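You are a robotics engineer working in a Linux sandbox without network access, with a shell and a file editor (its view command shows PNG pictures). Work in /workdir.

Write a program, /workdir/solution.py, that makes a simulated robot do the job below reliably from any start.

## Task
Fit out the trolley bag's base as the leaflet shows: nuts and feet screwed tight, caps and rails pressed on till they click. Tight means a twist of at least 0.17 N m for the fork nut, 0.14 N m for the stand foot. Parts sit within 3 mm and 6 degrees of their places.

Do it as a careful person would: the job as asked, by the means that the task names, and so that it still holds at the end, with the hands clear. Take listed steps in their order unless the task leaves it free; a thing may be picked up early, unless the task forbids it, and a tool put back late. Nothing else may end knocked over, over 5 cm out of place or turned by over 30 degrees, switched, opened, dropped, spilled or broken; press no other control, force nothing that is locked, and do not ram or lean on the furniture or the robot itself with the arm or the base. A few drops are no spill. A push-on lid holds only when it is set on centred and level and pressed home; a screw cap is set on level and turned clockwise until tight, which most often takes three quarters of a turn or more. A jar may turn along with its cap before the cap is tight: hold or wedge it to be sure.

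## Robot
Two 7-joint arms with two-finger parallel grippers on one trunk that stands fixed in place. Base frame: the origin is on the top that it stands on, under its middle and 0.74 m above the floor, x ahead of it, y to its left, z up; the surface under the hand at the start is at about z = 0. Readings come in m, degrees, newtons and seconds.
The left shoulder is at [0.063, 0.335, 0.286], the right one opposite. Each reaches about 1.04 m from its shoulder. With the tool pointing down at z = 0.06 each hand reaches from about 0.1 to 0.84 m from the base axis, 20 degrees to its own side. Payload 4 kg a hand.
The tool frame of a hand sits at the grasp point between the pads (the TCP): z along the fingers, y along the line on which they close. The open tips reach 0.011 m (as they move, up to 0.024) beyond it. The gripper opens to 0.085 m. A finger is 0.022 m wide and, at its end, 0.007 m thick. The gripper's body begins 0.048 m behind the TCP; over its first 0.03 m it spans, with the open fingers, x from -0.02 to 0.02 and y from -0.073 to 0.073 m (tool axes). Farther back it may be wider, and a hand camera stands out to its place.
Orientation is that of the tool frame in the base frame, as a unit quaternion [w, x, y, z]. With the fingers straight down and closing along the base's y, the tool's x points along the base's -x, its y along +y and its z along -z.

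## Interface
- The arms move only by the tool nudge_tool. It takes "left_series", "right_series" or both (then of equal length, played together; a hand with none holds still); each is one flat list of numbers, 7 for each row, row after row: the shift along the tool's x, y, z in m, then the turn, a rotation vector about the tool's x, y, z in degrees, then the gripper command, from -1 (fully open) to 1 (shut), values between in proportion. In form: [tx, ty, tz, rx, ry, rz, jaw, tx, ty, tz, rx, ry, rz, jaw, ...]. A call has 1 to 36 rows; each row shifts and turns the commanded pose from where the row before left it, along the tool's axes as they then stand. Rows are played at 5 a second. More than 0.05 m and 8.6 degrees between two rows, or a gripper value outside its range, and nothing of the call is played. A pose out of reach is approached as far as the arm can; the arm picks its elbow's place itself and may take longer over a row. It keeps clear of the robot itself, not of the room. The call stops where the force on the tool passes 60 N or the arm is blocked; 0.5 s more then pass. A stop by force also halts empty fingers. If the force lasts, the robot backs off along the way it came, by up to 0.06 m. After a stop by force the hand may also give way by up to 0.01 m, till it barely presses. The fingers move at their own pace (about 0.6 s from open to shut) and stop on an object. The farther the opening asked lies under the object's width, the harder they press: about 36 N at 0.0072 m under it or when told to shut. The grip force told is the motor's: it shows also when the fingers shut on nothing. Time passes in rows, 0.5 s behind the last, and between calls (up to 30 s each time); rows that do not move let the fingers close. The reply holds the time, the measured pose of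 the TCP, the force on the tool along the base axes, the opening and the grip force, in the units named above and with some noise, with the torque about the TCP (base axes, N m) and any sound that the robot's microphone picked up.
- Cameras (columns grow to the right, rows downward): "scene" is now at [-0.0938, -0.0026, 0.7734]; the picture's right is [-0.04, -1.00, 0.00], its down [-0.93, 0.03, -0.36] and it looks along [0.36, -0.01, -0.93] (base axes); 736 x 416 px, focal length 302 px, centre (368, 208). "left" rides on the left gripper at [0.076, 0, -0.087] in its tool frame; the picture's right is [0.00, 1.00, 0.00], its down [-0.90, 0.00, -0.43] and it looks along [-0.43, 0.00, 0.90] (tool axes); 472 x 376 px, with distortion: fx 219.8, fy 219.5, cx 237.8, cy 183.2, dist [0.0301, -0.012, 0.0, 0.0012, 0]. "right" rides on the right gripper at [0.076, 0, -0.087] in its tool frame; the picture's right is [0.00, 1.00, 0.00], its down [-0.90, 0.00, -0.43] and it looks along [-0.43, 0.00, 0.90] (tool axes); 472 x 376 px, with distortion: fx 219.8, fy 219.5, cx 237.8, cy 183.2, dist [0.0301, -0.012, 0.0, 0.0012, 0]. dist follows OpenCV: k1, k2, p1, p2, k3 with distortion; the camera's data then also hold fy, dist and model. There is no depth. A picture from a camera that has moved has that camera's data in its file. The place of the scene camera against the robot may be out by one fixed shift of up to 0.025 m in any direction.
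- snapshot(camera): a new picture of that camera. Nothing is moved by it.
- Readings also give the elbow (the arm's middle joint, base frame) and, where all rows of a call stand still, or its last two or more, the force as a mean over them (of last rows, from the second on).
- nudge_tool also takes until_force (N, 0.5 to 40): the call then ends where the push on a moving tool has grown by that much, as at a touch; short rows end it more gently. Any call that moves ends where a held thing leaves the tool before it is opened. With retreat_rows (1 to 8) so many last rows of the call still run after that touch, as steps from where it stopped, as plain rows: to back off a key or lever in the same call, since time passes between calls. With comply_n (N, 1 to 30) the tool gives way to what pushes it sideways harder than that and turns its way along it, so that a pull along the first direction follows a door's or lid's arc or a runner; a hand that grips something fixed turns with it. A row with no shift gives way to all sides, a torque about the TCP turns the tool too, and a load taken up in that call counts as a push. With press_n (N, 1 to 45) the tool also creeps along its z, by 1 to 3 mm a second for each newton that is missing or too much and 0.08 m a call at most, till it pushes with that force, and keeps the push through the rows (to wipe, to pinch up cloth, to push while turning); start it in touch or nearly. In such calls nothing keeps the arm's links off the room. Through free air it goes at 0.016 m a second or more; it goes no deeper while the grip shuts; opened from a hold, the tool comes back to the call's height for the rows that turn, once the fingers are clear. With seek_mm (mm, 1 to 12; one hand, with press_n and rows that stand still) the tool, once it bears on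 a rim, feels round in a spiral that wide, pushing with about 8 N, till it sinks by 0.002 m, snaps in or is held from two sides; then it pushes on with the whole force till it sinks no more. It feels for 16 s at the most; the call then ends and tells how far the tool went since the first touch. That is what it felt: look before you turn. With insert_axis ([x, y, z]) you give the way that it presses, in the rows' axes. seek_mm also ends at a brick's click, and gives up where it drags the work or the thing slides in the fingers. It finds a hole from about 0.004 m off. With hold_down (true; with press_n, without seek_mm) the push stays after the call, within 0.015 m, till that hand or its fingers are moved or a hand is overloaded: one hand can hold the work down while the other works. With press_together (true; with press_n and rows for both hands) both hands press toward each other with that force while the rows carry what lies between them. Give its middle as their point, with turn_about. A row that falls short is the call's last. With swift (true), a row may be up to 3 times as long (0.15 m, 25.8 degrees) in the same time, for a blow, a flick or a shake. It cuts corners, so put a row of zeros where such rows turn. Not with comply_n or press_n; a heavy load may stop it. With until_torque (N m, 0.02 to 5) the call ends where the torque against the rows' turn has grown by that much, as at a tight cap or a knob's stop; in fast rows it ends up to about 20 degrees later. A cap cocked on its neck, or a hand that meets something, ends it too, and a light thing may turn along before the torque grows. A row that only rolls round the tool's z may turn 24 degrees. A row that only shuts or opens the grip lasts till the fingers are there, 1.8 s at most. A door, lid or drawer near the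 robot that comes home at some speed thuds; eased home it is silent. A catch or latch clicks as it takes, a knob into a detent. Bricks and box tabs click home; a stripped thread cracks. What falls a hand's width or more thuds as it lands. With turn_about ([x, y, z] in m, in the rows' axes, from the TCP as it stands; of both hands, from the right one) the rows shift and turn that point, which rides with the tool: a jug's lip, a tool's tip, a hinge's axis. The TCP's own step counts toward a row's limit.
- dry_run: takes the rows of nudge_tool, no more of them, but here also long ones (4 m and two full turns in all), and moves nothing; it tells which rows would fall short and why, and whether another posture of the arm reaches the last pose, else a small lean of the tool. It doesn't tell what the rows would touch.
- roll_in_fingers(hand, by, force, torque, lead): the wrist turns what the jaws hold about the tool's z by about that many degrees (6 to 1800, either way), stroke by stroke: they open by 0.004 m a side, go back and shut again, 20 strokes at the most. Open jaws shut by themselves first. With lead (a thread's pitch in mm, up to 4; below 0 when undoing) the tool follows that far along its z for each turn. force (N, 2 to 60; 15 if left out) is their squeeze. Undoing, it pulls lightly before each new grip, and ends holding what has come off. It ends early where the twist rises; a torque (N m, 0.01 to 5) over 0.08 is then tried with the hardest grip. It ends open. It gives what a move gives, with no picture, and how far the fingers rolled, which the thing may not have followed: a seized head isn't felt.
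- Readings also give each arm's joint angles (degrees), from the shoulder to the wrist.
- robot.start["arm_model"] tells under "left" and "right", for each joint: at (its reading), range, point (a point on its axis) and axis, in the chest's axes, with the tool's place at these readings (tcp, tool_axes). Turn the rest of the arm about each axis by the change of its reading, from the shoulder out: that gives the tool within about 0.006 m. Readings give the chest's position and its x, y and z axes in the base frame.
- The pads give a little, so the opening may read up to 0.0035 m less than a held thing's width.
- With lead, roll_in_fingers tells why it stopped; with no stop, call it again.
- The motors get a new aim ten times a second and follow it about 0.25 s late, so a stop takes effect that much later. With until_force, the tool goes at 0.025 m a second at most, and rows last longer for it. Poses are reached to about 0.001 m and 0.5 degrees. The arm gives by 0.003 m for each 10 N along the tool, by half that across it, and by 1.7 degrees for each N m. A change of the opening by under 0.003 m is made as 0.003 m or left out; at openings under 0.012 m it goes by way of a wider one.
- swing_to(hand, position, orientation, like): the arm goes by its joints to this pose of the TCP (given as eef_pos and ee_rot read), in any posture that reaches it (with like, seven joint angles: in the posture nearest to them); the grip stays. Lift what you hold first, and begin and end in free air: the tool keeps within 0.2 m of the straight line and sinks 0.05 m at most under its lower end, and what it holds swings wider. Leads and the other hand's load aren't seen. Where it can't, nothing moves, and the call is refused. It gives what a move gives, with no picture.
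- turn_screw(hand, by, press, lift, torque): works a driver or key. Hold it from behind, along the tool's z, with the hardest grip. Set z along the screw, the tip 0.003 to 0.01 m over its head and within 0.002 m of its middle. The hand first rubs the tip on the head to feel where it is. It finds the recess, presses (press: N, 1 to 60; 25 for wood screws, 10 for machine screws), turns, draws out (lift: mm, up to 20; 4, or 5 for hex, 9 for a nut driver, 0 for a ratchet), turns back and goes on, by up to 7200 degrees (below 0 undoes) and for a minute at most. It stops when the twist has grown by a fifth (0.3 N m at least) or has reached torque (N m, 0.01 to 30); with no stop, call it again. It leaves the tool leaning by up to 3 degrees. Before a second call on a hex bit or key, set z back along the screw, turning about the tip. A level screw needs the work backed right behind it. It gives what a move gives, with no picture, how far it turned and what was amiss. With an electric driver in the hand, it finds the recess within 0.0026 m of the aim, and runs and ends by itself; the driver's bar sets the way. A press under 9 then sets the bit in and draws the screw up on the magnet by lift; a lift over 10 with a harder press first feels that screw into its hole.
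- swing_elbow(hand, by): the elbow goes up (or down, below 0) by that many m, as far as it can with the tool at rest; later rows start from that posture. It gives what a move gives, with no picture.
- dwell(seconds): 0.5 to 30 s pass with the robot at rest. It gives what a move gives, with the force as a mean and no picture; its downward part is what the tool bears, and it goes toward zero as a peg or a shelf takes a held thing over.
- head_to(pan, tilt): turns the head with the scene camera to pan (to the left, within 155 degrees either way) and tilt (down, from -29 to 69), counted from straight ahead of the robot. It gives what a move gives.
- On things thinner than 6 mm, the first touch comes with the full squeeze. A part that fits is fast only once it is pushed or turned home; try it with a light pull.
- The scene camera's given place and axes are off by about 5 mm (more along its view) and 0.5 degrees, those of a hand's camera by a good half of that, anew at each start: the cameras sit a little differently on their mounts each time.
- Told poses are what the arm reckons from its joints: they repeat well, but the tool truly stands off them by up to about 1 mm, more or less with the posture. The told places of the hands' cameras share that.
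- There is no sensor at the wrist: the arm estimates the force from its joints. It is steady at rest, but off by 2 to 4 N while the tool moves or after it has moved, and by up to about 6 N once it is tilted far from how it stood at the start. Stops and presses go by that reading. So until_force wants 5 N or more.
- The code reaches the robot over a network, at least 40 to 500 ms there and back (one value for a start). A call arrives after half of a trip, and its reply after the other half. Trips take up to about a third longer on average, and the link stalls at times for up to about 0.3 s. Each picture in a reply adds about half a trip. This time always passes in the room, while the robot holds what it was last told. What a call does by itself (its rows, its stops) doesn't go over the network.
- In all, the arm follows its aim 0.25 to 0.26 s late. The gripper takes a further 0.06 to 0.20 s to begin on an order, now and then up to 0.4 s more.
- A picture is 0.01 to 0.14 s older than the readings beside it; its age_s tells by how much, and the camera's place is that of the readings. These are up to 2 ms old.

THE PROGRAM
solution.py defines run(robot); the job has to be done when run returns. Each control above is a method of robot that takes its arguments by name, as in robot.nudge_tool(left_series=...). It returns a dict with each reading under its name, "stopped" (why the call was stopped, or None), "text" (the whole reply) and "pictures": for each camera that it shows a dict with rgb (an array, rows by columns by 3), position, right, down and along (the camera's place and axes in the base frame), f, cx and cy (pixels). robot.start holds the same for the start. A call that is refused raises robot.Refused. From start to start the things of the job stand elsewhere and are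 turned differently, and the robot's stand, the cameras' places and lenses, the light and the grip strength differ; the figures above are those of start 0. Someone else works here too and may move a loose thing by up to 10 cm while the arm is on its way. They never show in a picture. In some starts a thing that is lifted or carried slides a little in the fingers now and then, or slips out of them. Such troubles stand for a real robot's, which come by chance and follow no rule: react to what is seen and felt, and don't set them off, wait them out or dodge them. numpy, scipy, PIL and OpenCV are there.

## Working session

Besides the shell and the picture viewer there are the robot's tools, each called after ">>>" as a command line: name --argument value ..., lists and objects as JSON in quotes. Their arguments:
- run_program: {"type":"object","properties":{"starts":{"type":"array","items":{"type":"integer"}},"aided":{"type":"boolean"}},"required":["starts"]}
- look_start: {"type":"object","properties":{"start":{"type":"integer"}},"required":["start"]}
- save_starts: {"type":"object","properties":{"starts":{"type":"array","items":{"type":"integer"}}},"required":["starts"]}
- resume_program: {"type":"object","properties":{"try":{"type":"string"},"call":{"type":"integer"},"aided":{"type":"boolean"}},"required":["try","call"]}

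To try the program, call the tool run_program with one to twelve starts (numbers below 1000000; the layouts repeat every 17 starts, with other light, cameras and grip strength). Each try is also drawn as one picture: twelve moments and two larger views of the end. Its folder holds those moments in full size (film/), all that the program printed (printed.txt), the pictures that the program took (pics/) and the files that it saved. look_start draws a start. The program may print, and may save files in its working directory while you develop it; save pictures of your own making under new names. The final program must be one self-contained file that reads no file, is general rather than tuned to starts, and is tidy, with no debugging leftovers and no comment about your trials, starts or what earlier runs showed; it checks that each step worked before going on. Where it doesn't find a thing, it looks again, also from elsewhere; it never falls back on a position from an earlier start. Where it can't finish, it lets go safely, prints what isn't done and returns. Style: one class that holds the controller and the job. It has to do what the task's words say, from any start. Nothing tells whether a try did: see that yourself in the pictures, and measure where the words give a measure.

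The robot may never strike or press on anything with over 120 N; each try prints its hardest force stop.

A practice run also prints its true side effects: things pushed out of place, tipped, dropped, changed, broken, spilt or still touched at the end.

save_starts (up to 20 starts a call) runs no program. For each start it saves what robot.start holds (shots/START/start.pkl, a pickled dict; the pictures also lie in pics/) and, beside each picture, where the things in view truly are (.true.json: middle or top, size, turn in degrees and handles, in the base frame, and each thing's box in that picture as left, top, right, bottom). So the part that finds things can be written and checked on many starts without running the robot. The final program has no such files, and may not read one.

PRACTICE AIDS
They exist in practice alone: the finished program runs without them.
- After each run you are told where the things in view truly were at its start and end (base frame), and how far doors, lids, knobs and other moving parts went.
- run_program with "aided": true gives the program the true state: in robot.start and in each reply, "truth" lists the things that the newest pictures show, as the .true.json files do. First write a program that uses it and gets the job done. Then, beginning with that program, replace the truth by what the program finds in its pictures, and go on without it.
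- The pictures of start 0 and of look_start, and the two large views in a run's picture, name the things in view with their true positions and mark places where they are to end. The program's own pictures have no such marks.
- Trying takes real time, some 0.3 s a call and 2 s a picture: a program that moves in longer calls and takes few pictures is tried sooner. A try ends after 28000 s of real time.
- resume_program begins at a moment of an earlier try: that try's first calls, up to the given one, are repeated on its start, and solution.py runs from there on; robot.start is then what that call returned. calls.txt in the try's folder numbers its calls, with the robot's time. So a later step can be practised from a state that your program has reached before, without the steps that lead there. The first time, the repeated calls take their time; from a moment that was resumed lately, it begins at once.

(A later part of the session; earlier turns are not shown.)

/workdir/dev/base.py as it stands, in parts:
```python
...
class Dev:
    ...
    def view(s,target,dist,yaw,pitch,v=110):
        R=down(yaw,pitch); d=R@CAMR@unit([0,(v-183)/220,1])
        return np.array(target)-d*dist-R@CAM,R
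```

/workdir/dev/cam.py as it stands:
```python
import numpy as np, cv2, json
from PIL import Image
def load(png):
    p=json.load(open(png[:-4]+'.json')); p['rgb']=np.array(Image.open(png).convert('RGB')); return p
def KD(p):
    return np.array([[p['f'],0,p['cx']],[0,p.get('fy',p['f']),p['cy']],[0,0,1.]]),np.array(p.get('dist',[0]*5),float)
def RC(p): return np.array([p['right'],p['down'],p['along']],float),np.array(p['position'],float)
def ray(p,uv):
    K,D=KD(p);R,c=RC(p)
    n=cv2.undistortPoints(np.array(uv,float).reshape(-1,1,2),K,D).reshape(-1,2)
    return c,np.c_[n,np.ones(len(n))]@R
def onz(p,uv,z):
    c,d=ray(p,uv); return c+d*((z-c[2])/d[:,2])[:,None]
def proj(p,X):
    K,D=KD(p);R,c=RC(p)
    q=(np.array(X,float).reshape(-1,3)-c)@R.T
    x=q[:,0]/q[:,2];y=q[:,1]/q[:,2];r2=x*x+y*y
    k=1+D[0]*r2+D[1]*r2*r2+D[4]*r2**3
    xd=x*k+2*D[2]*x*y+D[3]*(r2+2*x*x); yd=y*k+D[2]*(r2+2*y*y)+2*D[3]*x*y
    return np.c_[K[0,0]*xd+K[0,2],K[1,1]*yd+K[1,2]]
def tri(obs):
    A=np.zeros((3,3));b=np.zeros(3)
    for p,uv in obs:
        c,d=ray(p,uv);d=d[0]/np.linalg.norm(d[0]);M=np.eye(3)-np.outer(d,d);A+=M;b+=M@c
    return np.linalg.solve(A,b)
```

>>> run_program --starts '[0]' --aided true

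```text
start 0: the program ran to its end; ended at 94 s after 78 calls; force stops 0; side effects: none; picture: runs/004_start0/film.png
truly, at the start (base frame, m): grab handle middle [0.442, -0.302, 0.026], turned 163.0 degrees; wheel fork middle [0.461, 0.282, 0.033], turned 100.0 degrees; trolley wheel middle [0.455, 0.085, 0.037], turned -29.0 degrees; axle pin middle [0.32, 0.208, 0.027], turned -180.0 degrees; wheel fork middle [0.341, -0.495, 0.024], turned -87.0 degrees; trolley wheel middle [0.455, -0.245, 0.037], turned -29.0 degrees; axle pin middle [0.321, -0.367, 0.027], turned 0.0 degrees; fork nut middle [0.061, 0.093, 0.008], turned 124.0 degrees; axle cap middle [0.267, 0.23, 0.026], turned 180.0 degrees; skid rail middle [0.392, 0.21, 0.018], turned 79.0 degrees; stand foot middle [0.06, 0.215, 0.031], turned -76.0 degrees; handle cap middle [0.187, 0.1, 0.016], turned 127.0 degrees; axle cap middle [0.267, -0.39, 0.026], turned 0.0 degrees; skid rail middle [0.349, 0.311, 0.016], turned -23.0 degrees; stand foot middle [0.235, -0.288, 0.04], turned -95.0 degrees; handle cap middle [0.227, -0.356, 0.016], turned -14.0 degrees
truly, at the end (base frame, m): grab handle middle [0.442, -0.302, 0.026], turned 163.0 degrees; wheel fork middle [0.461, 0.282, 0.033], turned 100.0 degrees; wheel fork middle [0.341, -0.495, 0.024], turned -87.0 degrees; trolley wheel middle [0.455, -0.245, 0.037], turned -29.0 degrees; axle pin middle [0.321, -0.367, 0.027], turned 0.0 degrees; fork nut middle [0.061, 0.093, 0.008], turned 124.0 degrees; stand foot middle [0.06, 0.215, 0.031], turned -76.0 degrees; handle cap middle [0.187, 0.1, 0.016], turned 127.0 degrees; fork nut middle [0.175, -0.522, 0.008], turned -86.0 degrees; axle cap middle [0.267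, -0.39, 0.026], turned 0.0 degrees; stand foot middle [0.235, -0.288, 0.04], turned -95.0 degrees; handle cap middle [0.227, -0.356, 0.016], turned -14.0 degrees; trolley pan middle [0.29, -0.08, 0.034], turned -90.0 degrees; trolley kit board middle [0.34, -0.08, 0.014], turned -90.0 degrees; trolley leaflet middle [0.626, -0.055, 0.133], turned -89.0 degrees
eft [0.2542 0.208  0.075 ] err mm [ 5.5  1.4 45.9] deg 7.9 J [74.6, 90.9, 147.3, 145.1, 133.2, -117.4, -92.1] t 48.6
go left [0.32   0.1771 0.1433] err mm [-5.5  4.7 -2. ] deg 7.8 J [54.6, 70.1, 112.2, 137.7, 119.3, -117.5, -175.3] t 52.9
go left [0.32   0.1771 0.0933] err mm [-4.2  4.2 22.7] deg 3.7 J [52.2, 72.9, 107.9, 140.4, 115.2, -117.1, -175.6] t 54.0
go left [0.187  0.0631 0.125 ] err mm [101.3  97.5  -7.2] deg 3.3 J [57.2, 72.4, 111.7, 144.9, 118.1, -116.9, -176.0] t 55.9
go left [0.187  0.0631 0.075 ] err mm [100.3  95.7  42.9] deg 3.9 J [57.6, 72.5, 111.6, 144.8, 118.0, -116.9, -176.1] t 56.7
go left [0.1258 0.1    0.125 ] err mm [52.4 19.  -2.9] deg 29.1 J [103.6, 67.5, 119.8, 143.3, 124.1, -98.1, -162.2] t 60.2
go left [0.1258 0.1    0.075 ] err mm [52.4 19.  47.1] deg 29.1 J [103.6, 67.5, 119.8, 143.3, 124.1, -98.1, -162.2] t 61.1
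go left [0.0301 0.093  0.125 ] err mm [105.5  18.5  -2.1] deg 25.8 J [100.8, 78.8, 127.0, 142.4, 131.6, -115.7, -148.5] t 63.9
go left [0.0301 0.093  0.075 ] err mm [105.5  18.7  47.7] deg 25.9 J [100.8, 78.8, 127.0, 142.4, 131.6, -115.7, -148.5] t 64.8
go left [-0.0002  0.093   0.125 ] err mm [135.8  18.6  -2.3] deg 24.2 J [100.8, 78.8, 127.0, 142.4, 131.6, -115.7, -148.5] t 66.9
go left [-0.0002  0.093   0.075 ] err mm [135.8  18.6  47.8] deg 24.2 J [100.8, 78.8, 127.0, 142.4, 131.6, -115.7, -148.5] t 67.8
go left [0.3  0.2  0.25] err mm [ 0.7  0.7 -0.6] deg 0.5 J [91.6, 51.8, 123.5, 119.9, 138.9, -94.3, -138.4] t 70.0
go right [ 0.5064 -0.3217  0.095 ] err mm [0.1 0.7 0.1] deg 0.1 J [36.2, 56.4, 68.9, 94.8, -51.1, 78.6, -152.4] t 74.3
go right [ 0.4542 -0.3057  0.1163] err mm [ 0.1  0.6 -0.1] deg 0.3 J [68.4, 41.1, 78.3, 140.9, -98.8, 29.4, -110.4] t 77.5
go right [ 0.4386 -0.3131  0.1096] err mm [ 0.2 -0.  -0. ] deg 0.2 J [36.7, 41.0, 20.3, 101.6, -163.2, -61.5, -136.5] t 82.9
go right [ 0.4225 -0.3659  0.095 ] err mm [-0.4  0.1 -0.4] deg 0.1 J [-42.7, 32.7, -39.5, 119.7, -161.4, -33.9, -114.4] t 86.5
go right [ 0.2301 -0.288   0.181 ] err mm [ 43.5 -19.6 -19.1] deg 18.9 J [-8.6, 22.0, -18.0, 118.6, -175.2, -66.7, -175.4] t 90.0
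go right [ 0.2301 -0.288   0.131 ] err mm [ 42.5 -19.9  30.3] deg 18.9 J [-8.6, 21.9, -17.9, 118.9, -175.2, -66.5, -175.4] t 90.9
go right [ 0.1776 -0.288   0.1519] err mm [ 91.9 -20.8   9.2] deg 30.5 J [-8.8, 21.0, -17.9, 120.0, -175.3, -65.5, -175.4] t 92.8
go right [ 0.1776 -0.288   0.1019] err mm [ 91.1 -22.   57.9] deg 29.6 J [-9.1, 20.6, -17.7, 120.6, -175.4, -64.7, -175.4] t 93.6
```

```bash
cd /workdir; grep -v '^go' runs/004_start0/printed.txt | cut -c1-1500 | head -22; python3 - <<'E'
import pickle,numpy as np
from PIL import Image
names='fork0 fork1 fork2 fork3 fork4 han0 han1 han2 han3'.split()
M=Image.new('RGB',(1800,1500))
for k,n in enumerate(names):
    p=pickle.load(open(f'runs/004_start0/snap_{n}.pkl','rb'))
    a=(255*(p['rgb'][15:215,118:358]/255.)**0.6).astype(np.uint8)
    M.paste(Image.fromarray(a).resize((600,500),Image.LANCZOS),((k%3)*600,(k//3)*500))
M.save('v/a.png')
E
```

```text
[44.4, 33.3, -18.3, 86.9, 11.5, 61.7, 114.6] [0.3385, -0.0805, 0.1809] [ 0.33877847 -0.08        0.18134364]
[72.7, 24.6, -6.6, 104.5, 35.4, 51.2, 78.5] [0.279, -0.0793, 0.1903] [ 0.27870008 -0.08        0.18965243]
[33.6, 25.0, -10.0, 106.0, -14.3, 46.9, 87.0] [0.331, -0.0102, 0.1645] [ 0.33055531 -0.00975615  0.16424341]
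[68.1, 24.6, 10.3, 104.7, -5.5, 51.4, 4.6] [0.2639, -0.0357, 0.1607] [ 0.26437342 -0.03561347  0.16149422]
[104.7, 29.3, 34.7, 108.2, -2.2, 42.5, -72.7] [0.211, -0.0805, 0.1444] [ 0.21163643 -0.08        0.14442985]
[62.9, 37.5, 21.2, 80.7, -26.6, 80.6, -35.6] [0.2899, -0.0803, 0.1903] [ 0.2890854  -0.08        0.19010586]
[90.8, 37.6, 41.5, 90.1, -27.2, 62.5, -102.9] [0.2646, -0.1247, 0.161] [ 0.26437342 -0.12438653  0.16149422]
[88.3, 56.9, 47.2, 66.1, -29.1, 83.5, -135.8] [0.2896, -0.1529, 0.1148] [ 0.29      -0.154243   0.1147095]
[82.5, 32.8, 22.6, 103.8, -16.7, 46.4, -51.5] [0.2328, -0.0808, 0.1116] [ 0.23256014 -0.08        0.11187066]
dict_keys(['stopped', 'text', 'time_s', 'left_eef_pos', 'left_ee_rot', 'left_force', 'left_wrist_torque', 'left_gripper_width', 'left_gripper_force', 'left_joint angles', 'left_elbow', 'right_eef_pos', 'right_ee_rot', 'right_force', 'right_wrist_torque', 'right_gripper_width', 'right_gripper_force', 'right_joint angles', 'right_elbow', "left joints allow a turn about the tool's z of", 'chest position', 'chest axes', 'head pan, tilt', 'truth', 'pictures'])
[{'name': 'grab handle', 'centre': [0.442, -0.302, 0.026], 'size': [0.12, 0.022, 0.034], 'yaw': 163.0, 'tilt': 0, 'foot_top_z': [0.009, 0.043]}, {'name': 'wheel fork', 'centre': [0.461, 0.282, 0.033], 'size': [0.038, 0.094, 0.048], 'yaw': 100.0, 'tilt': 0, 'foot_top_z': [0.009, 0.057]}, {'name': 'trolley wheel', 'centre': [0.455, 0.085, 0.037], 'size': [0.056, 0.056, 0.021], 'yaw': -29.0, 'tilt': 90, 'foot_top_z': [0.009, 0.065]}, {'name': 'axle pin', 'centre': [0.32, 0.208, 0.027], 'size': [0.016, 0.016, 0.063], 'yaw': -180.0, 'tilt': 90, 'foot_top_z': [0.018, 0.036]}, {'name': 'wheel fork', 'centre': [0.341, -0.495, 0.024], 'size': [0.038, 0.094, 0.048], 'yaw': -87.0, 'tilt': 0,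 'foot_top_z': [0.0, 0.048]}, {'name': 'trolley wheel', 'centre': [0.455, -0.245, 0.037], 'size': [0.056, 0.056, 0.021], 'yaw': -29.0, 'tilt': 90, 'foot_top_z': [0.009, 0.065]}, {'name': 'axle pin', 'centre': [0.321, -0.367, 0.027], 'size': [0.016, 0.016, 0.063], 'yaw': 0.0, 'tilt': 90, 'foot_top_z': [0.018, 0.036]}, {'name': 'fork nut', 'centre': [0.061, 0.093, 0.008], 'size': [0.025, 0.025, 0.016], 'yaw': 124.0, 'tilt': 0, 'foot_top_z': [0.0, 0.016]}, {'name': 'axle cap', 'centre': [0.267, 0.23, 0.026], 'size': [0.018, 0.018, 0.016], 'yaw': 180.0, 'tilt': 90, 'foot_top_z': [0.015, 0.036]}, {'name': 'skid rail', 'centre': [0.392, 0.21, 0.018], 'size': [0.018, 0.092, 0.017], 'yaw': 79.0, 'tilt': 0, 'foot_top_z': [0.009, 0.026]}, {'name': 'stand foot', 'centre': [0.06, 0.215, 0.031], 'size': [0.034, 0
[-8.0, 29.7, 3.4, 116.1, -19.6, 36.0, 107.2] [0.4488, 0.348, 0.0866] [0.44939924 0.34779115 0.085     ]
[45.6, 42.9, 30.2, 98.4, 11.2, 61.7, 53.9] [0.46, 0.2876, 0.1194] [0.46015637 0.28678447 0.12104777]
[55.0, 32.0, 31.3, 123.1, 39.7, 30.4, 61.6] [0.4637, 0.2847, 0.1212] [0.46378659 0.28597967 0.12104777]
[70.0, 41.7, 77.2, 143.4, 64.9, -31.9, 88.8] [0.4658, 0.2839, 0.1213] [0.46578447 0.28284363 0.12104777]
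[34.8, 48.5, 53.0, 96.3, 137.7, -63.3, 22.4] [0.5233, 0.2934, 0.0847] [0.52302448 0.29293659 0.085     ]
```

View /workdir/v/a.png

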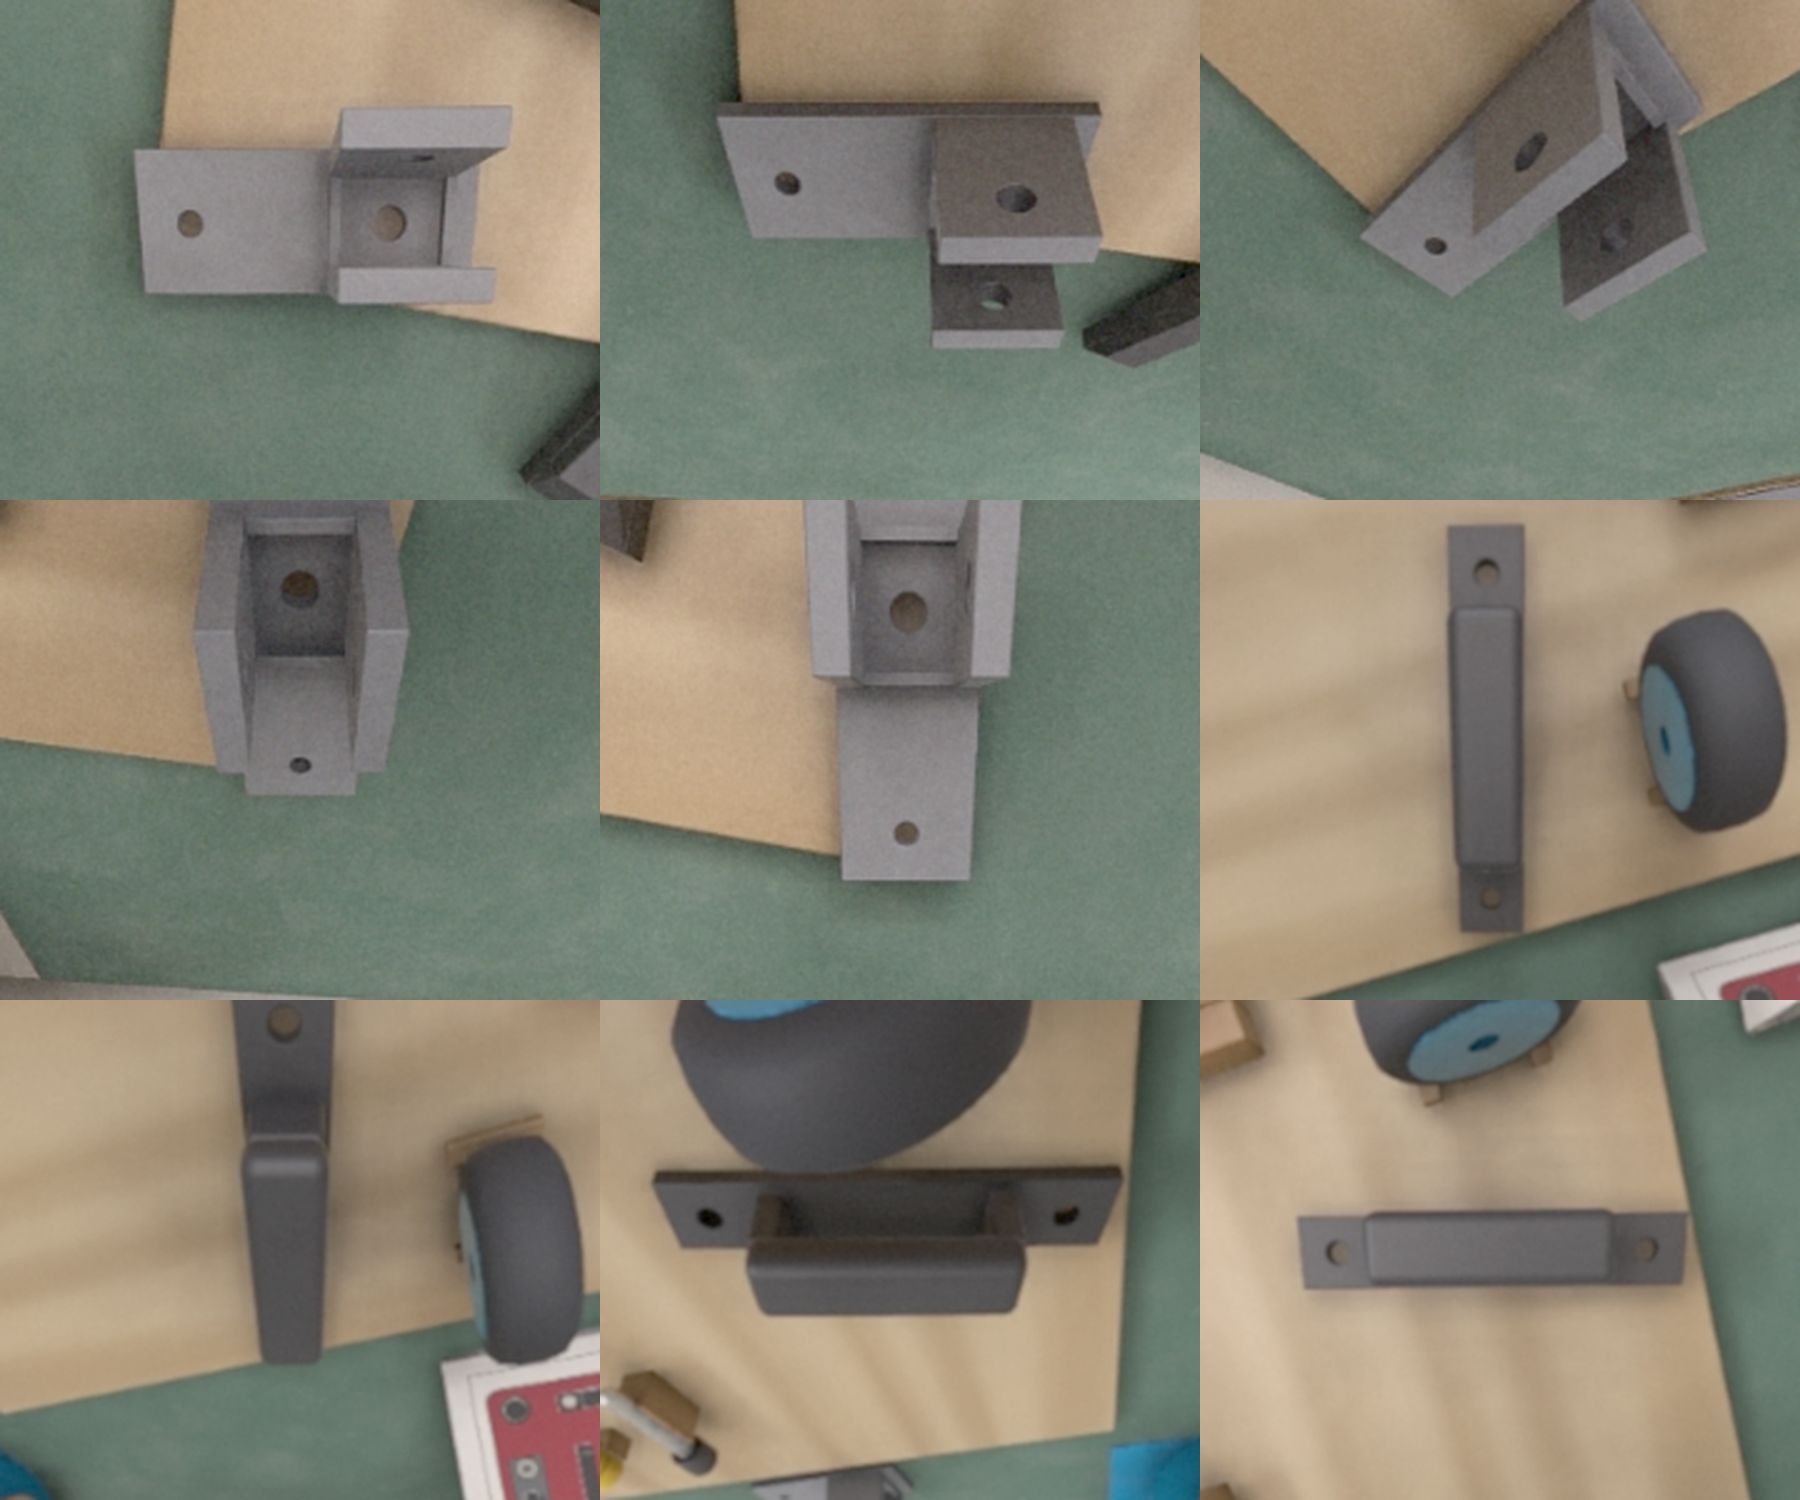

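```bash
cd /workdir; cat > dev/m1.py <<'E'
import sys;sys.path.append('dev')
from cam import *
import pickle
np.set_printoptions(precision=4,suppress=True)
S=lambda r,n:pickle.load(open(f'runs/{r}/snap_{n}.pkl','rb'))
p0,p1,p2=[S('003_start0',f'p{k}') for k in range(3)]
h=lambda x,y:((x+0.5)/2-0.5,(y+0.5)/2-0.5)
c=np.array([0.29,-0.08,0])
print('foot',tri([(p0,h(811,66)),(p2,h(585,773-520))])-c)
print('handle',tri([(p0,h(630,66)),(p2,h(364,775-520))])-c)
print('rail near',tri([(p0,h(582,261)),(p1,h(1281-944,151)),(p2,h(371,955-520))])-c)
print('fork',tri([(p0,h(764,291)),(p1,h(1544-944,190)),(p2,h(566,1003-520))])-c)
print('peg',tri([(p0,h(707,397)),(p1,h(1507-944,368))])-c)
print('rail far',tri([(p0,h(567,410)),(p1,h(1308-944,386))])-c)
for n in range(9):
    p=S('004_start0',f'cal{n}'); print(p['position'],p['along'])
M=Image.new('RGB',(472*3,260*3))
for n in range(9):
    p=S('004_start0',f'cal{n}'); M.paste(Image.fromarray(p['rgb'][:260]),((n%3)*472,(n//3)*260))
M.save('v/a.png')
E
python3 dev/m1.py; grep -o "{'name': 'trolley \(kit\|leaf\)[^}]*}" runs/004_start0/printed.txt
```

```text
foot [-0.0718  0.1108  0.051 ]
handle [-0.0721  0.0504  0.0545]
rail near [-0.008   0.0435  0.0462]
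fork [0.0006 0.11   0.0614]
peg [0.0573 0.11   0.0424]
rail far [0.0618 0.0435 0.047 ]
[ 0.2624 -0.08    0.2666] [ 0.431  -0.0009 -0.9023]
[ 0.1734 -0.0788  0.2362] [ 0.7682 -0.0051 -0.6401]
[ 0.3057 -0.0542  0.2668] [ 0.091   0.1575 -0.9833]
[ 0.3028 -0.1017  0.246 ] [-0.2164  0.3749 -0.9015]
[ 0.2623 -0.0796  0.247 ] [-0.1764 -0.0027 -0.9843]
[ 0.3922 -0.0805  0.2441] [-0.715  0.008 -0.699]
[ 0.3025 -0.0574  0.2464] [-0.2131 -0.3781 -0.9009]
[ 0.2907 -0.1017  0.2171] [-0.0062 -0.1773 -0.9841]
[ 0.3091 -0.0801  0.1975] [-0.4293 -0.0033 -0.9031]
```

View /workdir/v/a.png

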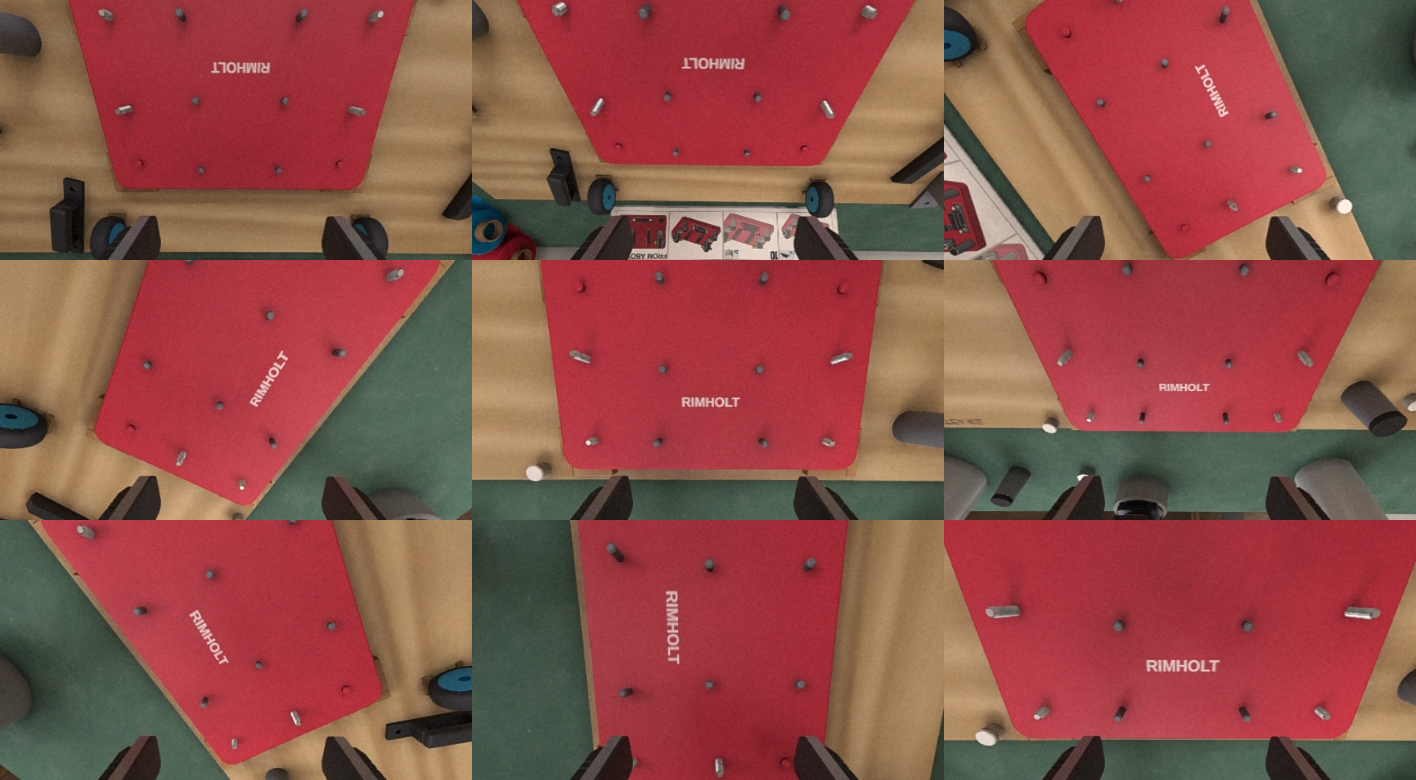

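```bash
cd /workdir; mkdir -p src; cat > src/a_head.py <<'E'
"""Fits out the trolley bag's base as its leaflet shows.

Lengths are in metres. A pose is a 4x4 matrix; a part's own z is its upright or its axis.
"""
import itertools
import math
from types import SimpleNamespace as Bag

import cv2
import numpy as np
from scipy.spatial import ConvexHull
from scipy.spatial.transform import Rotation

MM = 0.001
X, Y, Z = np.eye(3)
HANDS = ("left", "right")


# ---------------------------------------------------------------- poses

def unit(v):
    v = np.asarray(v, float)
    return v / np.linalg.norm(v, axis=-1, keepdims=True)


def rotation(vector):
    return cv2.Rodrigues(np.asarray(vector, float))[0]


def rotation_vector(matrix):
    return Rotation.from_matrix(matrix[:3, :3]).as_rotvec()


def pose_of(position=(0, 0, 0), axes=None):
    pose = np.eye(4)
    pose[:3, 3] = position
    if axes is not None:
        pose[:3, :3] = axes
    return pose


def shift(x=0.0, y=0.0, z=0.0):
    return pose_of((x, y, z))


def turn(axis, degrees):
    return pose_of(axes=rotation(unit(axis) * math.radians(degrees)))


def inverse(pose):
    return pose_of(-pose[:3, :3].T @ pose[:3, 3], pose[:3, :3].T)


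def carry(pose, points):
    return np.asarray(points, float) @ pose[:3, :3].T + pose[:3, 3]


def moved(pose, vector):
    return pose_of(pose[:3, 3] + vector, pose[:3, :3])


def twisted(pose, twist):
    """The pose shifted by twist[:3] and turned about its origin by twist[3:], in outer axes."""
    return pose_of(pose[:3, 3] + twist[:3], rotation(twist[3:]) @ pose[:3, :3])


def angle_between(a, b):
    return math.degrees(math.acos(np.clip(unit(a) @ unit(b), -1, 1)))


def apart(a, b):
    """Distance and angle in degrees between two poses."""
    cosine = (np.trace(a[:3, :3].T @ b[:3, :3]) - 1) / 2
    return np.linalg.norm(a[:3, 3] - b[:3, 3]), math.degrees(math.acos(np.clip(cosine, -1, 1)))


def heading(vector):
    return math.degrees(math.atan2(vector[1], vector[0]))


def aligning(a, b):
    """The least turn that takes direction a to direction b."""
    axis = np.cross(a, b)
    if np.linalg.norm(axis) < 1e-9:
        axis = np.cross(a, X if abs(unit(a)[0]) < 0.9 else Y)
    return turn(axis, angle_between(a, b))


def pointing_down(yaw=0.0, pitch=0.0):
    return turn(Z, yaw) @ turn(Y, 180 + pitch)


E
cat > src/b_shape.py <<'E'
# ---------------------------------------------------------------- shapes, as unions of convex pieces

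def box(x0, x1, y0, y1, z0, z1):
    return np.array(list(itertools.product((x0, x1), (y0, y1), (z0, z1))), float) * MM


def lathe(profile, x=0.0, y=0.0, sides=32):
    """A convex body of revolution from (radius, height) pairs in mm."""
    angles = np.arange(sides) * 2 * np.pi / sides
    return np.array([(x + r * math.cos(a), y + r * math.sin(a), z) for r, z in profile for a in angles]) * MM


def rounded_box(half_x, half_y, radius, levels):
    """A slab with round upright corners; levels are (inset, height) pairs in mm."""
    points = []
    for (inset, z), quarter, step in itertools.product(levels, range(4), range(7)):
        a, middle = (quarter + step / 6) * np.pi / 2, (quarter + 0.5) * np.pi / 2
        points.append((math.copysign(half_x - radius, math.cos(middle)) + (radius - inset) * math.cos(a),
                       math.copysign(half_y - radius, math.sin(middle)) + (radius - inset) * math.sin(a), z))
    return np.array(points) * MM


def ring(centre, normal, radius):
    """The rim of a hole or of a coloured disc, in mm."""
    return np.array(centre, float) * MM, np.array(normal, float), radius * MM


def make_shape(pieces, rings=(), spacing=1.5):
    """Bounding planes of each piece, and points along all edges with the normals of their two faces."""
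    planes, rows = [], []
    for points in pieces:
        hull = ConvexHull(points)
        planes.append(np.unique(hull.equations.round(6) + 0.0, axis=0))
        for face, neighbours in enumerate(hull.neighbors):
            for corner, other in enumerate(neighbours):
                n1, n2 = hull.equations[face, :3], hull.equations[other, :3]
                if other > face and n1 @ n2 < 0.9999:
                    a, b = points[np.delete(hull.simplices[face], corner)]
                    length = np.linalg.norm(b - a)
                    count = max(1, round(length / (spacing * MM)))
                    rows += [np.r_[a + (b - a) * (k + 0.5) / count, (b - a) / length, n1, n2,
                                   n1 @ n2 < 0.6, length / count] for k in range(count)]
    for centre, normal, radius in rings:
        u = aligning(Z, normal)[:3, 0]
        v = np.cross(normal, u)
        count = max(12, round(2 * np.pi * radius / (spacing * MM)))
        for a in np.arange(count) * 2 * np.pi / count:
            rows.append(np.r_[centre + radius * (u * math.cos(a) + v * math.sin(a)), v * math.cos(a) - u * math.sin(a),
                              normal, normal, 1, 2 * np.pi * radius / count])
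    rows = np.array(rows)
    corners = np.vstack(pieces)
    middle = (corners.min(0) + corners.max(0)) / 2
    return Bag(pieces=pieces, planes=planes, points=rows[:, :3], tangents=rows[:, 3:6], face1=rows[:, 6:9],
               face2=rows[:, 9:12], sharp=rows[:, 12] > 0, lengths=rows[:, 13], corners=corners, middle=middle,
               radius=np.linalg.norm(corners - middle, axis=1).max())


def first_hit(shape, eye, rays):
    """Where eye + t * ray first enters the shape (t; infinite for a miss), in the shape's frame."""
    best = np.full(len(rays), np.inf)
    for planes in shape.planes:
        slope = rays @ planes[:, :3].T
        slope[np.abs(slope) < 1e-12] = 1e-12
        t = -(planes[:, :3] @ eye + planes[:, 3]) / slope
        enter, leave = np.where(slope < 0, t, -np.inf).max(1), np.where(slope > 0, t, np.inf).min(1)
        best = np.where((enter < leave) & (leave > 0), np.minimum(best, enter), best)
    return best


def clearance(shape, points):
    """A lower bound of each point's distance from the shape; below zero inside it."""
    return np.min([(points @ planes[:, :3].T + planes[:, 3]).max(1) for planes in shape.planes], axis=0)


E
cat > src/c_vision.py <<'E'
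# ---------------------------------------------------------------- cameras and model fitting

def project(view, points):
    local = (np.asarray(points, float).reshape(-1, 3) - view.pose[:3, 3]) @ view.pose[:3, :3]
    x, y = (local[:, :2] / np.maximum(local[:, 2:], 1e-3)).clip(-1.9, 1.9).T
    k1, k2, p1, p2, _ = view.dist
    r2 = x * x + y * y
    gain = 1 + k1 * r2 + k2 * np.minimum(r2, 2.5) ** 2
    return np.c_[x * gain + 2 * p1 * x * y + p2 * (r2 + 2 * x * x),
                 y * gain + 2 * p2 * x * y + p1 * (r2 + 2 * y * y)] * view.focal + view.centre


def rays_through(view, pixels):
    matrix = np.array([[view.focal[0], 0, view.centre[0]], [0, view.focal[1], view.centre[1]], [0, 0, 1]])
    flat = cv2.undistortPoints(np.array(pixels, float).reshape(-1, 1, 2), matrix, view.dist).reshape(-1, 2)
    return np.c_[flat, np.ones(len(flat))] @ view.pose[:3, :3].T


def on_level(view, pixels, height):
    rays = rays_through(view, pixels)
    return view.pose[:3, 3] + rays * (height - view.pose[2, 3]) / np.minimum(rays[:, 2:], -1e-3)


def in_frame(view, pixels, border=3):
    return ((pixels >= border) & (pixels < np.array(view.image.shape[1::-1]) - border)).all(-1)


def sample(image, pixels):
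    pixels = np.asarray(pixels, np.float32)
    flat = pixels.reshape(len(pixels), -1, 2)
    values = cv2.remap(image, flat[..., 0], flat[..., 1], cv2.INTER_LINEAR, borderMode=cv2.BORDER_REPLICATE)
    return values.reshape(pixels.shape[:-1] + image.shape[2:])


def seen_edges(shape, pose, view, others=()):
    """The shape's edge points that this view shows, each with its pixel and its normal in the picture."""
    eye = carry(inverse(pose), view.pose[:3, 3])
    rays = shape.points - eye
    front1, front2 = (rays * shape.face1).sum(1) < 0, (rays * shape.face2).sum(1) < 0
    index = np.flatnonzero((front1 != front2) | (front1 & shape.sharp))
    rays, limb = rays[index], (front1 != front2)[index]
    across = unit(np.cross(rays, shape.tangents[index]))
    across *= np.where((across * (shape.face1 + shape.face2)[index]).sum(1) < 0, -1, 1)[:, None]
    depth = np.linalg.norm(rays, axis=1)
    keep = first_hit(shape, eye, rays + across * 0.05 * MM) > 1 - 0.6 * MM / depth
    outline = limb & np.isinf(first_hit(shape, eye, rays + across * (depth * 1.5 / view.focal[0])[:, None]))
    world = carry(pose, shape.points[index])
    pixels = project(view, world)
    along = project(view, world + shape.tangents[index] @ pose[:3, :3].T * 0.1 * MM) - pixels
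    scale = np.linalg.norm(along, axis=1) + 1e-9
    normals = np.c_[-along[:, 1], along[:, 0]] / scale[:, None]
    outward = project(view, world + across @ pose[:3, :3].T * 0.1 * MM) - pixels
    normals *= np.where((normals * outward).sum(1) < 0, -1, 1)[:, None]
    keep &= in_frame(view, pixels) & ((world - view.pose[:3, 3]) @ view.pose[:3, 2] > 0.02)
    if view.blind is not None and keep.any():
        keep &= sample(view.blind, pixels) == 0
    for other, other_pose in others:
        if keep.any():
            back = inverse(other_pose)
            other_eye = carry(back, view.pose[:3, 3])
            keep[keep] = first_hit(other, other_eye, carry(back, world[keep]) - other_eye) > 1 - 0.6 * MM / depth[keep]
    weights = np.minimum(shape.lengths[index] * scale / (0.1 * MM), 4.0) / 2
    return Bag(points=shape.points[index][keep], pixels=pixels[keep], normals=normals[keep], outline=outline[keep],
               weights=weights[keep])


def seek_edges(view, edges, reach):
    """For each edge point, how far along its normal the picture's edge lies, and how clear it is (0 to 1)."""
    steps = np.arange(-reach - 2, reach + 2.01, 0.5)
    line = edges.pixels[:, None] + edges.normals[:, None] * steps[:, None]
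    side = edges.normals[:, None, ::-1] * (-0.7, 0.7)
    profile = sum(sample(view.image, line + side * k) for k in (-1, 0, 1)) / 3
    slope = np.linalg.norm(profile[:, 4:] + profile[:, 3:-1] - profile[:, 1:-3] - profile[:, :-4], axis=2) / 3
    inner = slope[:, 1:-1]
    places = steps[3:-3]
    merit = np.where((inner >= slope[:, :-2]) & (inner > slope[:, 2:]), inner / (inner + 10), 0)
    if view.matter is not None:
        matter = sample(view.matter, line)
        drop = matter[:, :-6] - matter[:, 6:]
        merit *= np.where(edges.outline[:, None], np.clip(0.45 + 0.8 * drop, 0.1, 1), 1)
    best = (merit * np.exp(-0.5 * (places / reach) ** 2)).argmax(1)
    row = np.arange(len(best))
    before, peak, after = slope[row, best], slope[row, best + 1], slope[row, best + 2]
    offsets = places[best] + 0.25 * np.clip((after - before) / (2 * peak - before - after + 1e-6), -1, 1)
    return offsets, np.where(merit[row, best] > 0, np.clip((peak - 2.5) / 6, 0, 1), 0)


E
cat > dev/vis.py <<'E'
import sys,pickle,glob,json,os
src=''.join(open(f).read() for f in sorted(glob.glob('/workdir/src/[a-e]_*.py')))
exec(compile(src,'core','exec'))
from PIL import Image
from scipy.optimize import least_squares
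np.set_printoptions(precision=3,suppress=True,linewidth=170)
def mkview(p,delta=None):
    R=np.array([p['right'],p['down'],p['along']],float).T
    u,_,vt=np.linalg.svd(R)
    told=pose_of(p['position'],u@vt)
    v=Bag(told=told,pose=told if delta is None else told@twisted(np.eye(4),delta),focal=np.array([p['f'],p.get('fy',p['f'])]),centre=np.array([p['cx'],p['cy']]),dist=np.array(p.get('dist',[0]*5),float),rgb=p['rgb'],image=p['rgb'].astype(np.float32),matter=None,blind=None)
    return v
def snap(r,n,delta=None,fingers=True):
    v=mkview(pickle.load(open(f'/workdir/runs/{r}/snap_{n}.pkl','rb')),delta)
    if fingers:
        v.blind=np.zeros(v.rgb.shape[:2],np.uint8); v.blind[210:,:175]=255; v.blind[210:,310:]=255; v.blind[310:]=255
    return v
def overlay(v,items,scale=4,pad=12,size=None,gamma=0.7,others=()):
    E=[seen_edges(s,p,v,others) for s,p in items]
    allp=np.vstack([project(v,carry(p,s.corners)) for s,p in items])
    lo=np.maximum(allp.min(0)-pad,0).astype(int); hi=np.minimum(allp.max(0)+pad,v.rgb.shape[1::-1]).astype(int)
    if size: scale=size/max(hi-lo)
    crop=(255*(v.rgb[lo[1]:hi[1],lo[0]:hi[0]]/255.)**gamma).astype(np.uint8)
    im=cv2.resize(crop,None,fx=scale,fy=scale,interpolation=cv2.INTER_CUBIC)
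    for e in E:
        for q,o in zip(e.pixels,e.outline):
            a=(q-lo+0.5)*scale-0.5
            cv2.circle(im,tuple(np.round(a).astype(int)),1,(0,255,0) if o else (0,255,255),-1)
    return im
def tile(ims,cols,out='/workdir/v/a.png'):
    w=max(i.shape[1] for i in ims);h=max(i.shape[0] for i in ims)
    M=np.zeros((h*((len(ims)+cols-1)//cols),w*cols,3),np.uint8)
    for k,i in enumerate(ims): M[(k//cols)*h:(k//cols)*h+i.shape[0],(k%cols)*w:(k%cols)*w+i.shape[1]]=i
    Image.fromarray(M).save(out)
def bundle(build,x0,views,scales,reaches=(6,4,3,2,2),prior=None,verbose=True):
    """build(x)->(shape,pose(s),delta). Generic least squares with rebuilt shapes: matches by nearest model edge."""
    from scipy.spatial import cKDTree
    x=np.array(x0,float); scales=np.array(scales,float)
    def setv(delta):
        if delta is not None:
            for v in views: v.pose=v.told@twisted(np.eye(4),delta)
    for reach in reaches:
        sh,po,de=build(x); setv(de); obs=[]
        pos=po if isinstance(po,list) else [po]*len(views)
        for v,p in zip(views,pos):
            e=seen_edges(sh,p,v); off,w=seek_edges(v,e,reach); obs.append((e,off,w*e.weights))
        J=[]
        for k in range(len(x)):
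            xx=x.copy(); xx[k]+=scales[k]*0.02
            s2,p2,d2=build(xx); setv(d2); col=[]
            p2s=p2 if isinstance(p2,list) else [p2]*len(views)
            tree=cKDTree(s2.points) if s2 is not sh else None
            for v,p,(e,off,w) in zip(views,p2s,obs):
                P=e.points
                if tree is not None:
                    i=tree.query(P)[1]; Q=s2.points[i]; t=s2.tangents[i]
                    d=Q-P; d-=t*(d*t).sum(1)[:,None]; d[np.linalg.norm(d,axis=1)>scales[k]*0.02*0.004]=0; P=P+d
                col.append(((project(v,carry(p,P))-e.pixels)*e.normals).sum(1)/0.02)
            J.append(np.concatenate(col))
        J=np.array(J).T; r=np.concatenate([o[1] for o in obs]); w=np.concatenate([o[2] for o in obs])
        dx=np.zeros(len(x))
        for it in range(8):
            res=r-J@dx; ww=w/(1+(res/(0.2*reach))**2)**2
            A=J.T@(J*ww[:,None])/0.3**2+np.eye(len(x))*0.3; dx=np.linalg.solve(A,J.T@(ww*r)/0.3**2-0.3*(x-x0)/scales)
        x+=dx*scales
        res=r-J@dx
    if verbose: print('rms',np.sqrt((ww*res**2).sum()/ww.sum()).round(3),'inl',((np.abs(res)<0.7)*w).sum()/w.sum(),'n',len(r))
    setv(build(x)[2])
    return x,np.sqrt(np.diag(np.linalg.inv(A)))*scales
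E
cat > dev/m2.py <<'E'
exec(open('/workdir/dev/vis.py').read())
import functools
views=[snap('004_start0',f'cal{n}') for n in range(9)]+[snap('003_start0',f'p{n}') for n in range(5)]
names='fx fy fh fr hx hy hh hr r1 r2 ry rh rr kx ky kh kr px ph pr'.split()
d0=[-72,110,13,3, -72,50,16,3, -8,62,43,8,3, 0,110,22,3, 57,4,4]
@functools.lru_cache(4)
def pan(d):
    fx,fy,fh,fr,hx,hy,hh,hr,r1,r2,ry,rh,rr,kx,ky,kh,kr,px,ph,pr=d
    P=[]
    for s in (1,-1):
        for x,y,h,r in [(fx,fy,fh,fr),(hx,hy,hh,hr),(r1,ry,rh,rr),(r2,ry,rh,rr),(kx,ky,kh,kr),(px,ky,ph,pr)]:
            P.append(lathe([(r,-0.5),(r,h)],x,y*s,16))
    sh=make_shape(P)
    keep=sh.points[:,2]>0
    for k in 'points tangents face1 face2 sharp lengths'.split(): setattr(sh,k,getattr(sh,k)[keep])
    return sh
def build(x):
    return pan(tuple(x[9:])),shift(0.29+x[6]*MM,-0.08+x[7]*MM,0.039)@turn(Z,x[8]),np.r_[x[:3]*MM,np.radians(x[3:6])]
x0=np.r_[np.zeros(9),d0]
x,sd=bundle(build,x0,views,[3,3,3,.5,.5,.5,1,1,.3]+[2]*len(d0),reaches=(5,4,3,2,2,1.5))
print(x[:9],sd[:9]); print({n:round(float(a),2) for n,a in zip(names,x[9:])})
sh,po,_=build(x)
tile([overlay(views[k],[(sh,po)],scale=2.5) for k in (8,10)],1)
E
time python3 dev/m2.py
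```

```text
rms 0.192 inl 0.615117697678981 n 3845
[-1.531 -0.558  3.142 -0.217  0.33  -0.419  0.796  0.74   0.271] [0.072 0.069 0.123 0.022 0.018 0.011 1.155 0.034 0.014]
{'fx': -71.39, 'fy': 108.76, 'fh': 10.82, 'fr': 2.52, 'hx': -71.17, 'hy': 48.66, 'hh': 12.79, 'hr': 2.9, 'r1': -7.29, 'r2': 62.54, 'ry': 41.97, 'rh': 5.84, 'rr': 2.91, 'kx': 0.86, 'ky': 107.9, 'kh': 20.44, 'kr': 2.71, 'px': 56.66, 'ph': 2.04, 'pr': 3.09}
real	0m6.951s
user	0m7.281s
sys	0m0.241s
```

View /workdir/v/a.png

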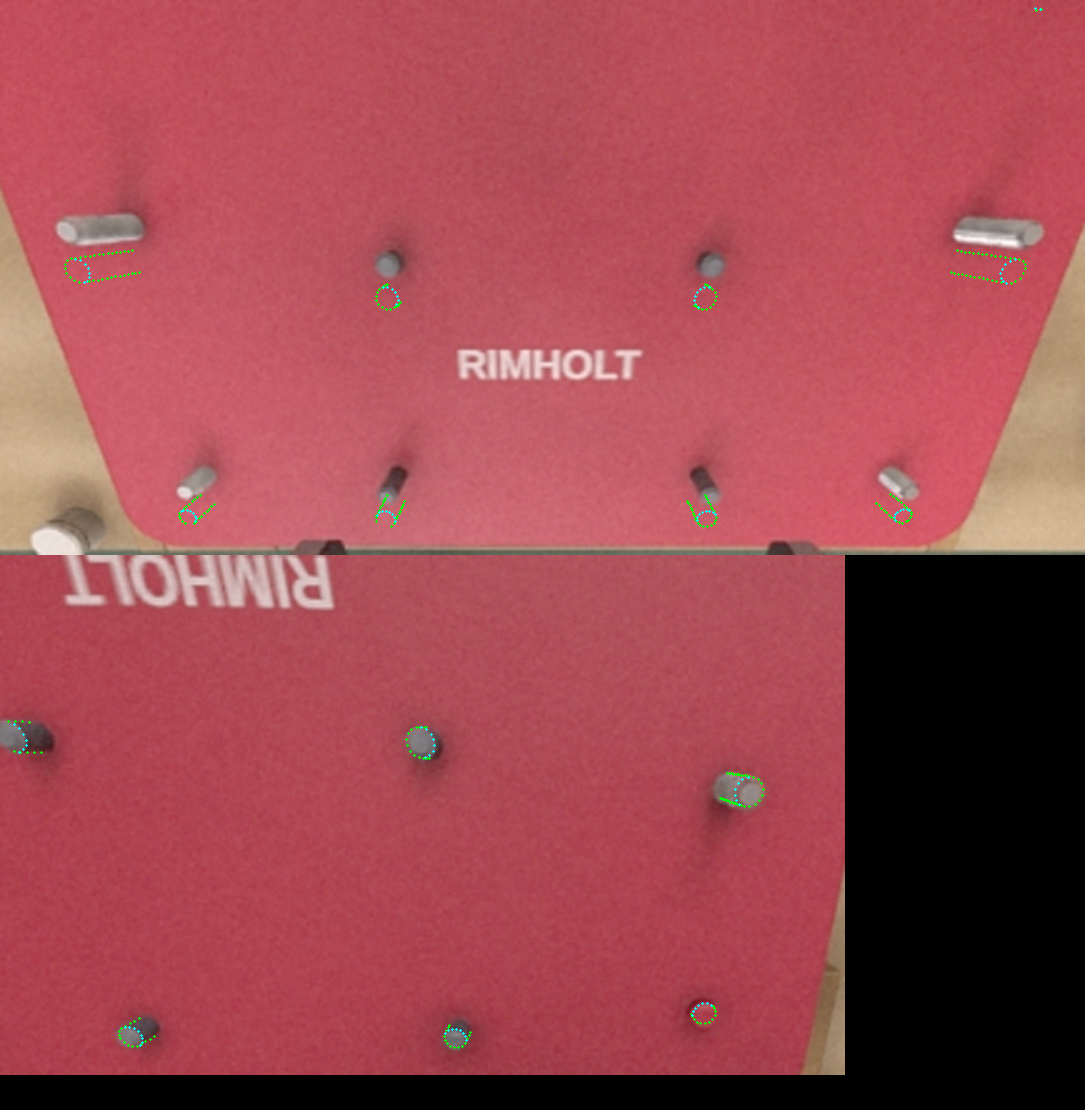

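```bash
cd /workdir; cat > dev/m2.py <<'E'
exec(open('/workdir/dev/vis.py').read())
import functools
views=[snap('004_start0',f'cal{n}') for n in range(9)]+[snap('003_start0',f'p{n}') for n in range(5)]
for v in views:
    a=v.image; red=(a[...,0]>1.6*a[...,1])&(a[...,2]>0.9*a[...,1])
    v.matter=cv2.GaussianBlur(red.astype(np.float32),(0,0),0.7)
@functools.lru_cache(4)
def body(d):
    hx,hy,r,e=d
    sh=make_shape([rounded_box(hx,hy,r,[(0,-28),(0,-e),(e*0.293,-e*0.293),(e,0)])],spacing=4); sh.sharp[:]=False
    keep=sh.points[:,2]>-0.006
    for k in 'points tangents face1 face2 sharp lengths'.split(): setattr(sh,k,getattr(sh,k)[keep])
    return sh
def build(x):
    return body(tuple(x[10:])),shift(0.29+x[6]*MM,-0.08+x[7]*MM,0.037+x[9]*MM)@turn(Z,x[8]),np.r_[x[:3]*MM,np.radians(x[3:6])]
x,sd=bundle(build,np.r_[np.zeros(10),95,140,15,2],views,[3,3,3,.5,.5,.5,1,1,.3,2,.3,.3,3,1],reaches=(20,12,6,3,2,2))
print(x,sd)
c0=x[:10]
for v in views: v.matter=1-v.matter
names='fx fy fh fr hx hy hh hr r1 r2 ry rh rr kx ky kh kr px ph pr'.split()
d0=[-70,108,13,3, -70,48,16,3, -5,65,42,8,3, 3,108,22,3, 60,4,4]
@functools.lru_cache(4)
def pan(d):
    fx,fy,fh,fr,hx,hy,hh,hr,r1,r2,ry,rh,rr,kx,ky,kh,kr,px,ph,pr=d
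    P=[]
    for s in (1,-1):
        for x,y,h,r in [(fx,fy,fh,fr),(hx,hy,hh,hr),(r1,ry,rh,rr),(r2,ry,rh,rr),(kx,ky,kh,kr),(px,ky,ph,pr)]:
            P.append(lathe([(r,0),(r,h-0.8),(r-0.8,h)],x,y*s,16))
    sh=make_shape(P)
    return sh
def build(x):
    return pan(tuple(x[10:])),shift(0.29+x[6]*MM,-0.08+x[7]*MM,0.037+x[9]*MM)@turn(Z,x[8]),np.r_[x[:3]*MM,np.radians(x[3:6])]
x,sd=bundle(build,np.r_[c0,d0],views,[3,3,3,.5,.5,.5,.01,1,.3,2]+[2]*len(d0),reaches=(5,4,3,2,2,1.5))
print(x[:10],sd[:10]); print({n:round(float(a),2) for n,a in zip(names,x[10:])})
sh,po,_=build(x)
tile([overlay(views[k],[(sh,po)],scale=2.5) for k in (8,10)],1)
# per view pose
for v in views:
    vv=Bag(**vars(v)); 
    xx,_=bundle(lambda t:(sh,twisted(po,np.r_[t[:2]*MM,0,0,0,np.radians(t[2])]),None),np.zeros(3),[vv],[2,2,1],reaches=(3,2,1.5),verbose=False); print(xx)
E
time python3 dev/m2.py
```

```text
rms 0.169 inl 0.945990749589147 n 1652
[ -2.398   2.212   6.38   -0.336   0.359  -0.294  -0.426   0.348  -0.004  -0.353  94.874 139.878  16.015   3.324] [0.039 0.056 0.076 0.012 0.009 0.007 0.01  0.01  0.008 0.098 0.035 0.04  0.089 0.15 ]
rms 0.167 inl 0.839116642070024 n 3848
[-2.348  2.17   6.916 -0.275  0.384 -0.317 -0.425  0.347 -0.031 -0.933] [0.047 0.044 0.062 0.013 0.013 0.009 0.018 0.012 0.01  0.062]
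{'fx': -65.84, 'fy': 107.97, 'fh': 10.86, 'fr': 2.97, 'hx': -65.83, 'hy': 48.01, 'hh': 14.21, 'hr': 2.91, 'r1': -1.86, 'r2': 68.06, 'ry': 41.89, 'rh': 7.3, 'rr': 2.94, 'kx': 6.24, 'ky': 107.87, 'kh': 21.08, 'kr': 2.99, 'px': 62.14, 'ph': 2.44, 'pr': 4.25}
[0.128 0.012 0.051]
[-0.058 -0.188  0.032]
[-0.146  0.13  -0.008]
[-0.072 -0.176 -0.029]
[ 0.075 -0.029 -0.019]
[0.161 0.211 0.098]
[-0.117  0.153 -0.047]
[ 0.035  0.119 -0.022]
[-0.278 -0.035  0.097]
[ 0.182 -0.017  0.044]
[-0.019 -0.044 -0.015]
[-0.084  0.042  0.037]
[-0.033  0.091 -0.026]
[ 0.036 -0.047  0.013]
real	0m8.762s
user	0m9.430s
sys	0m0.119s
```

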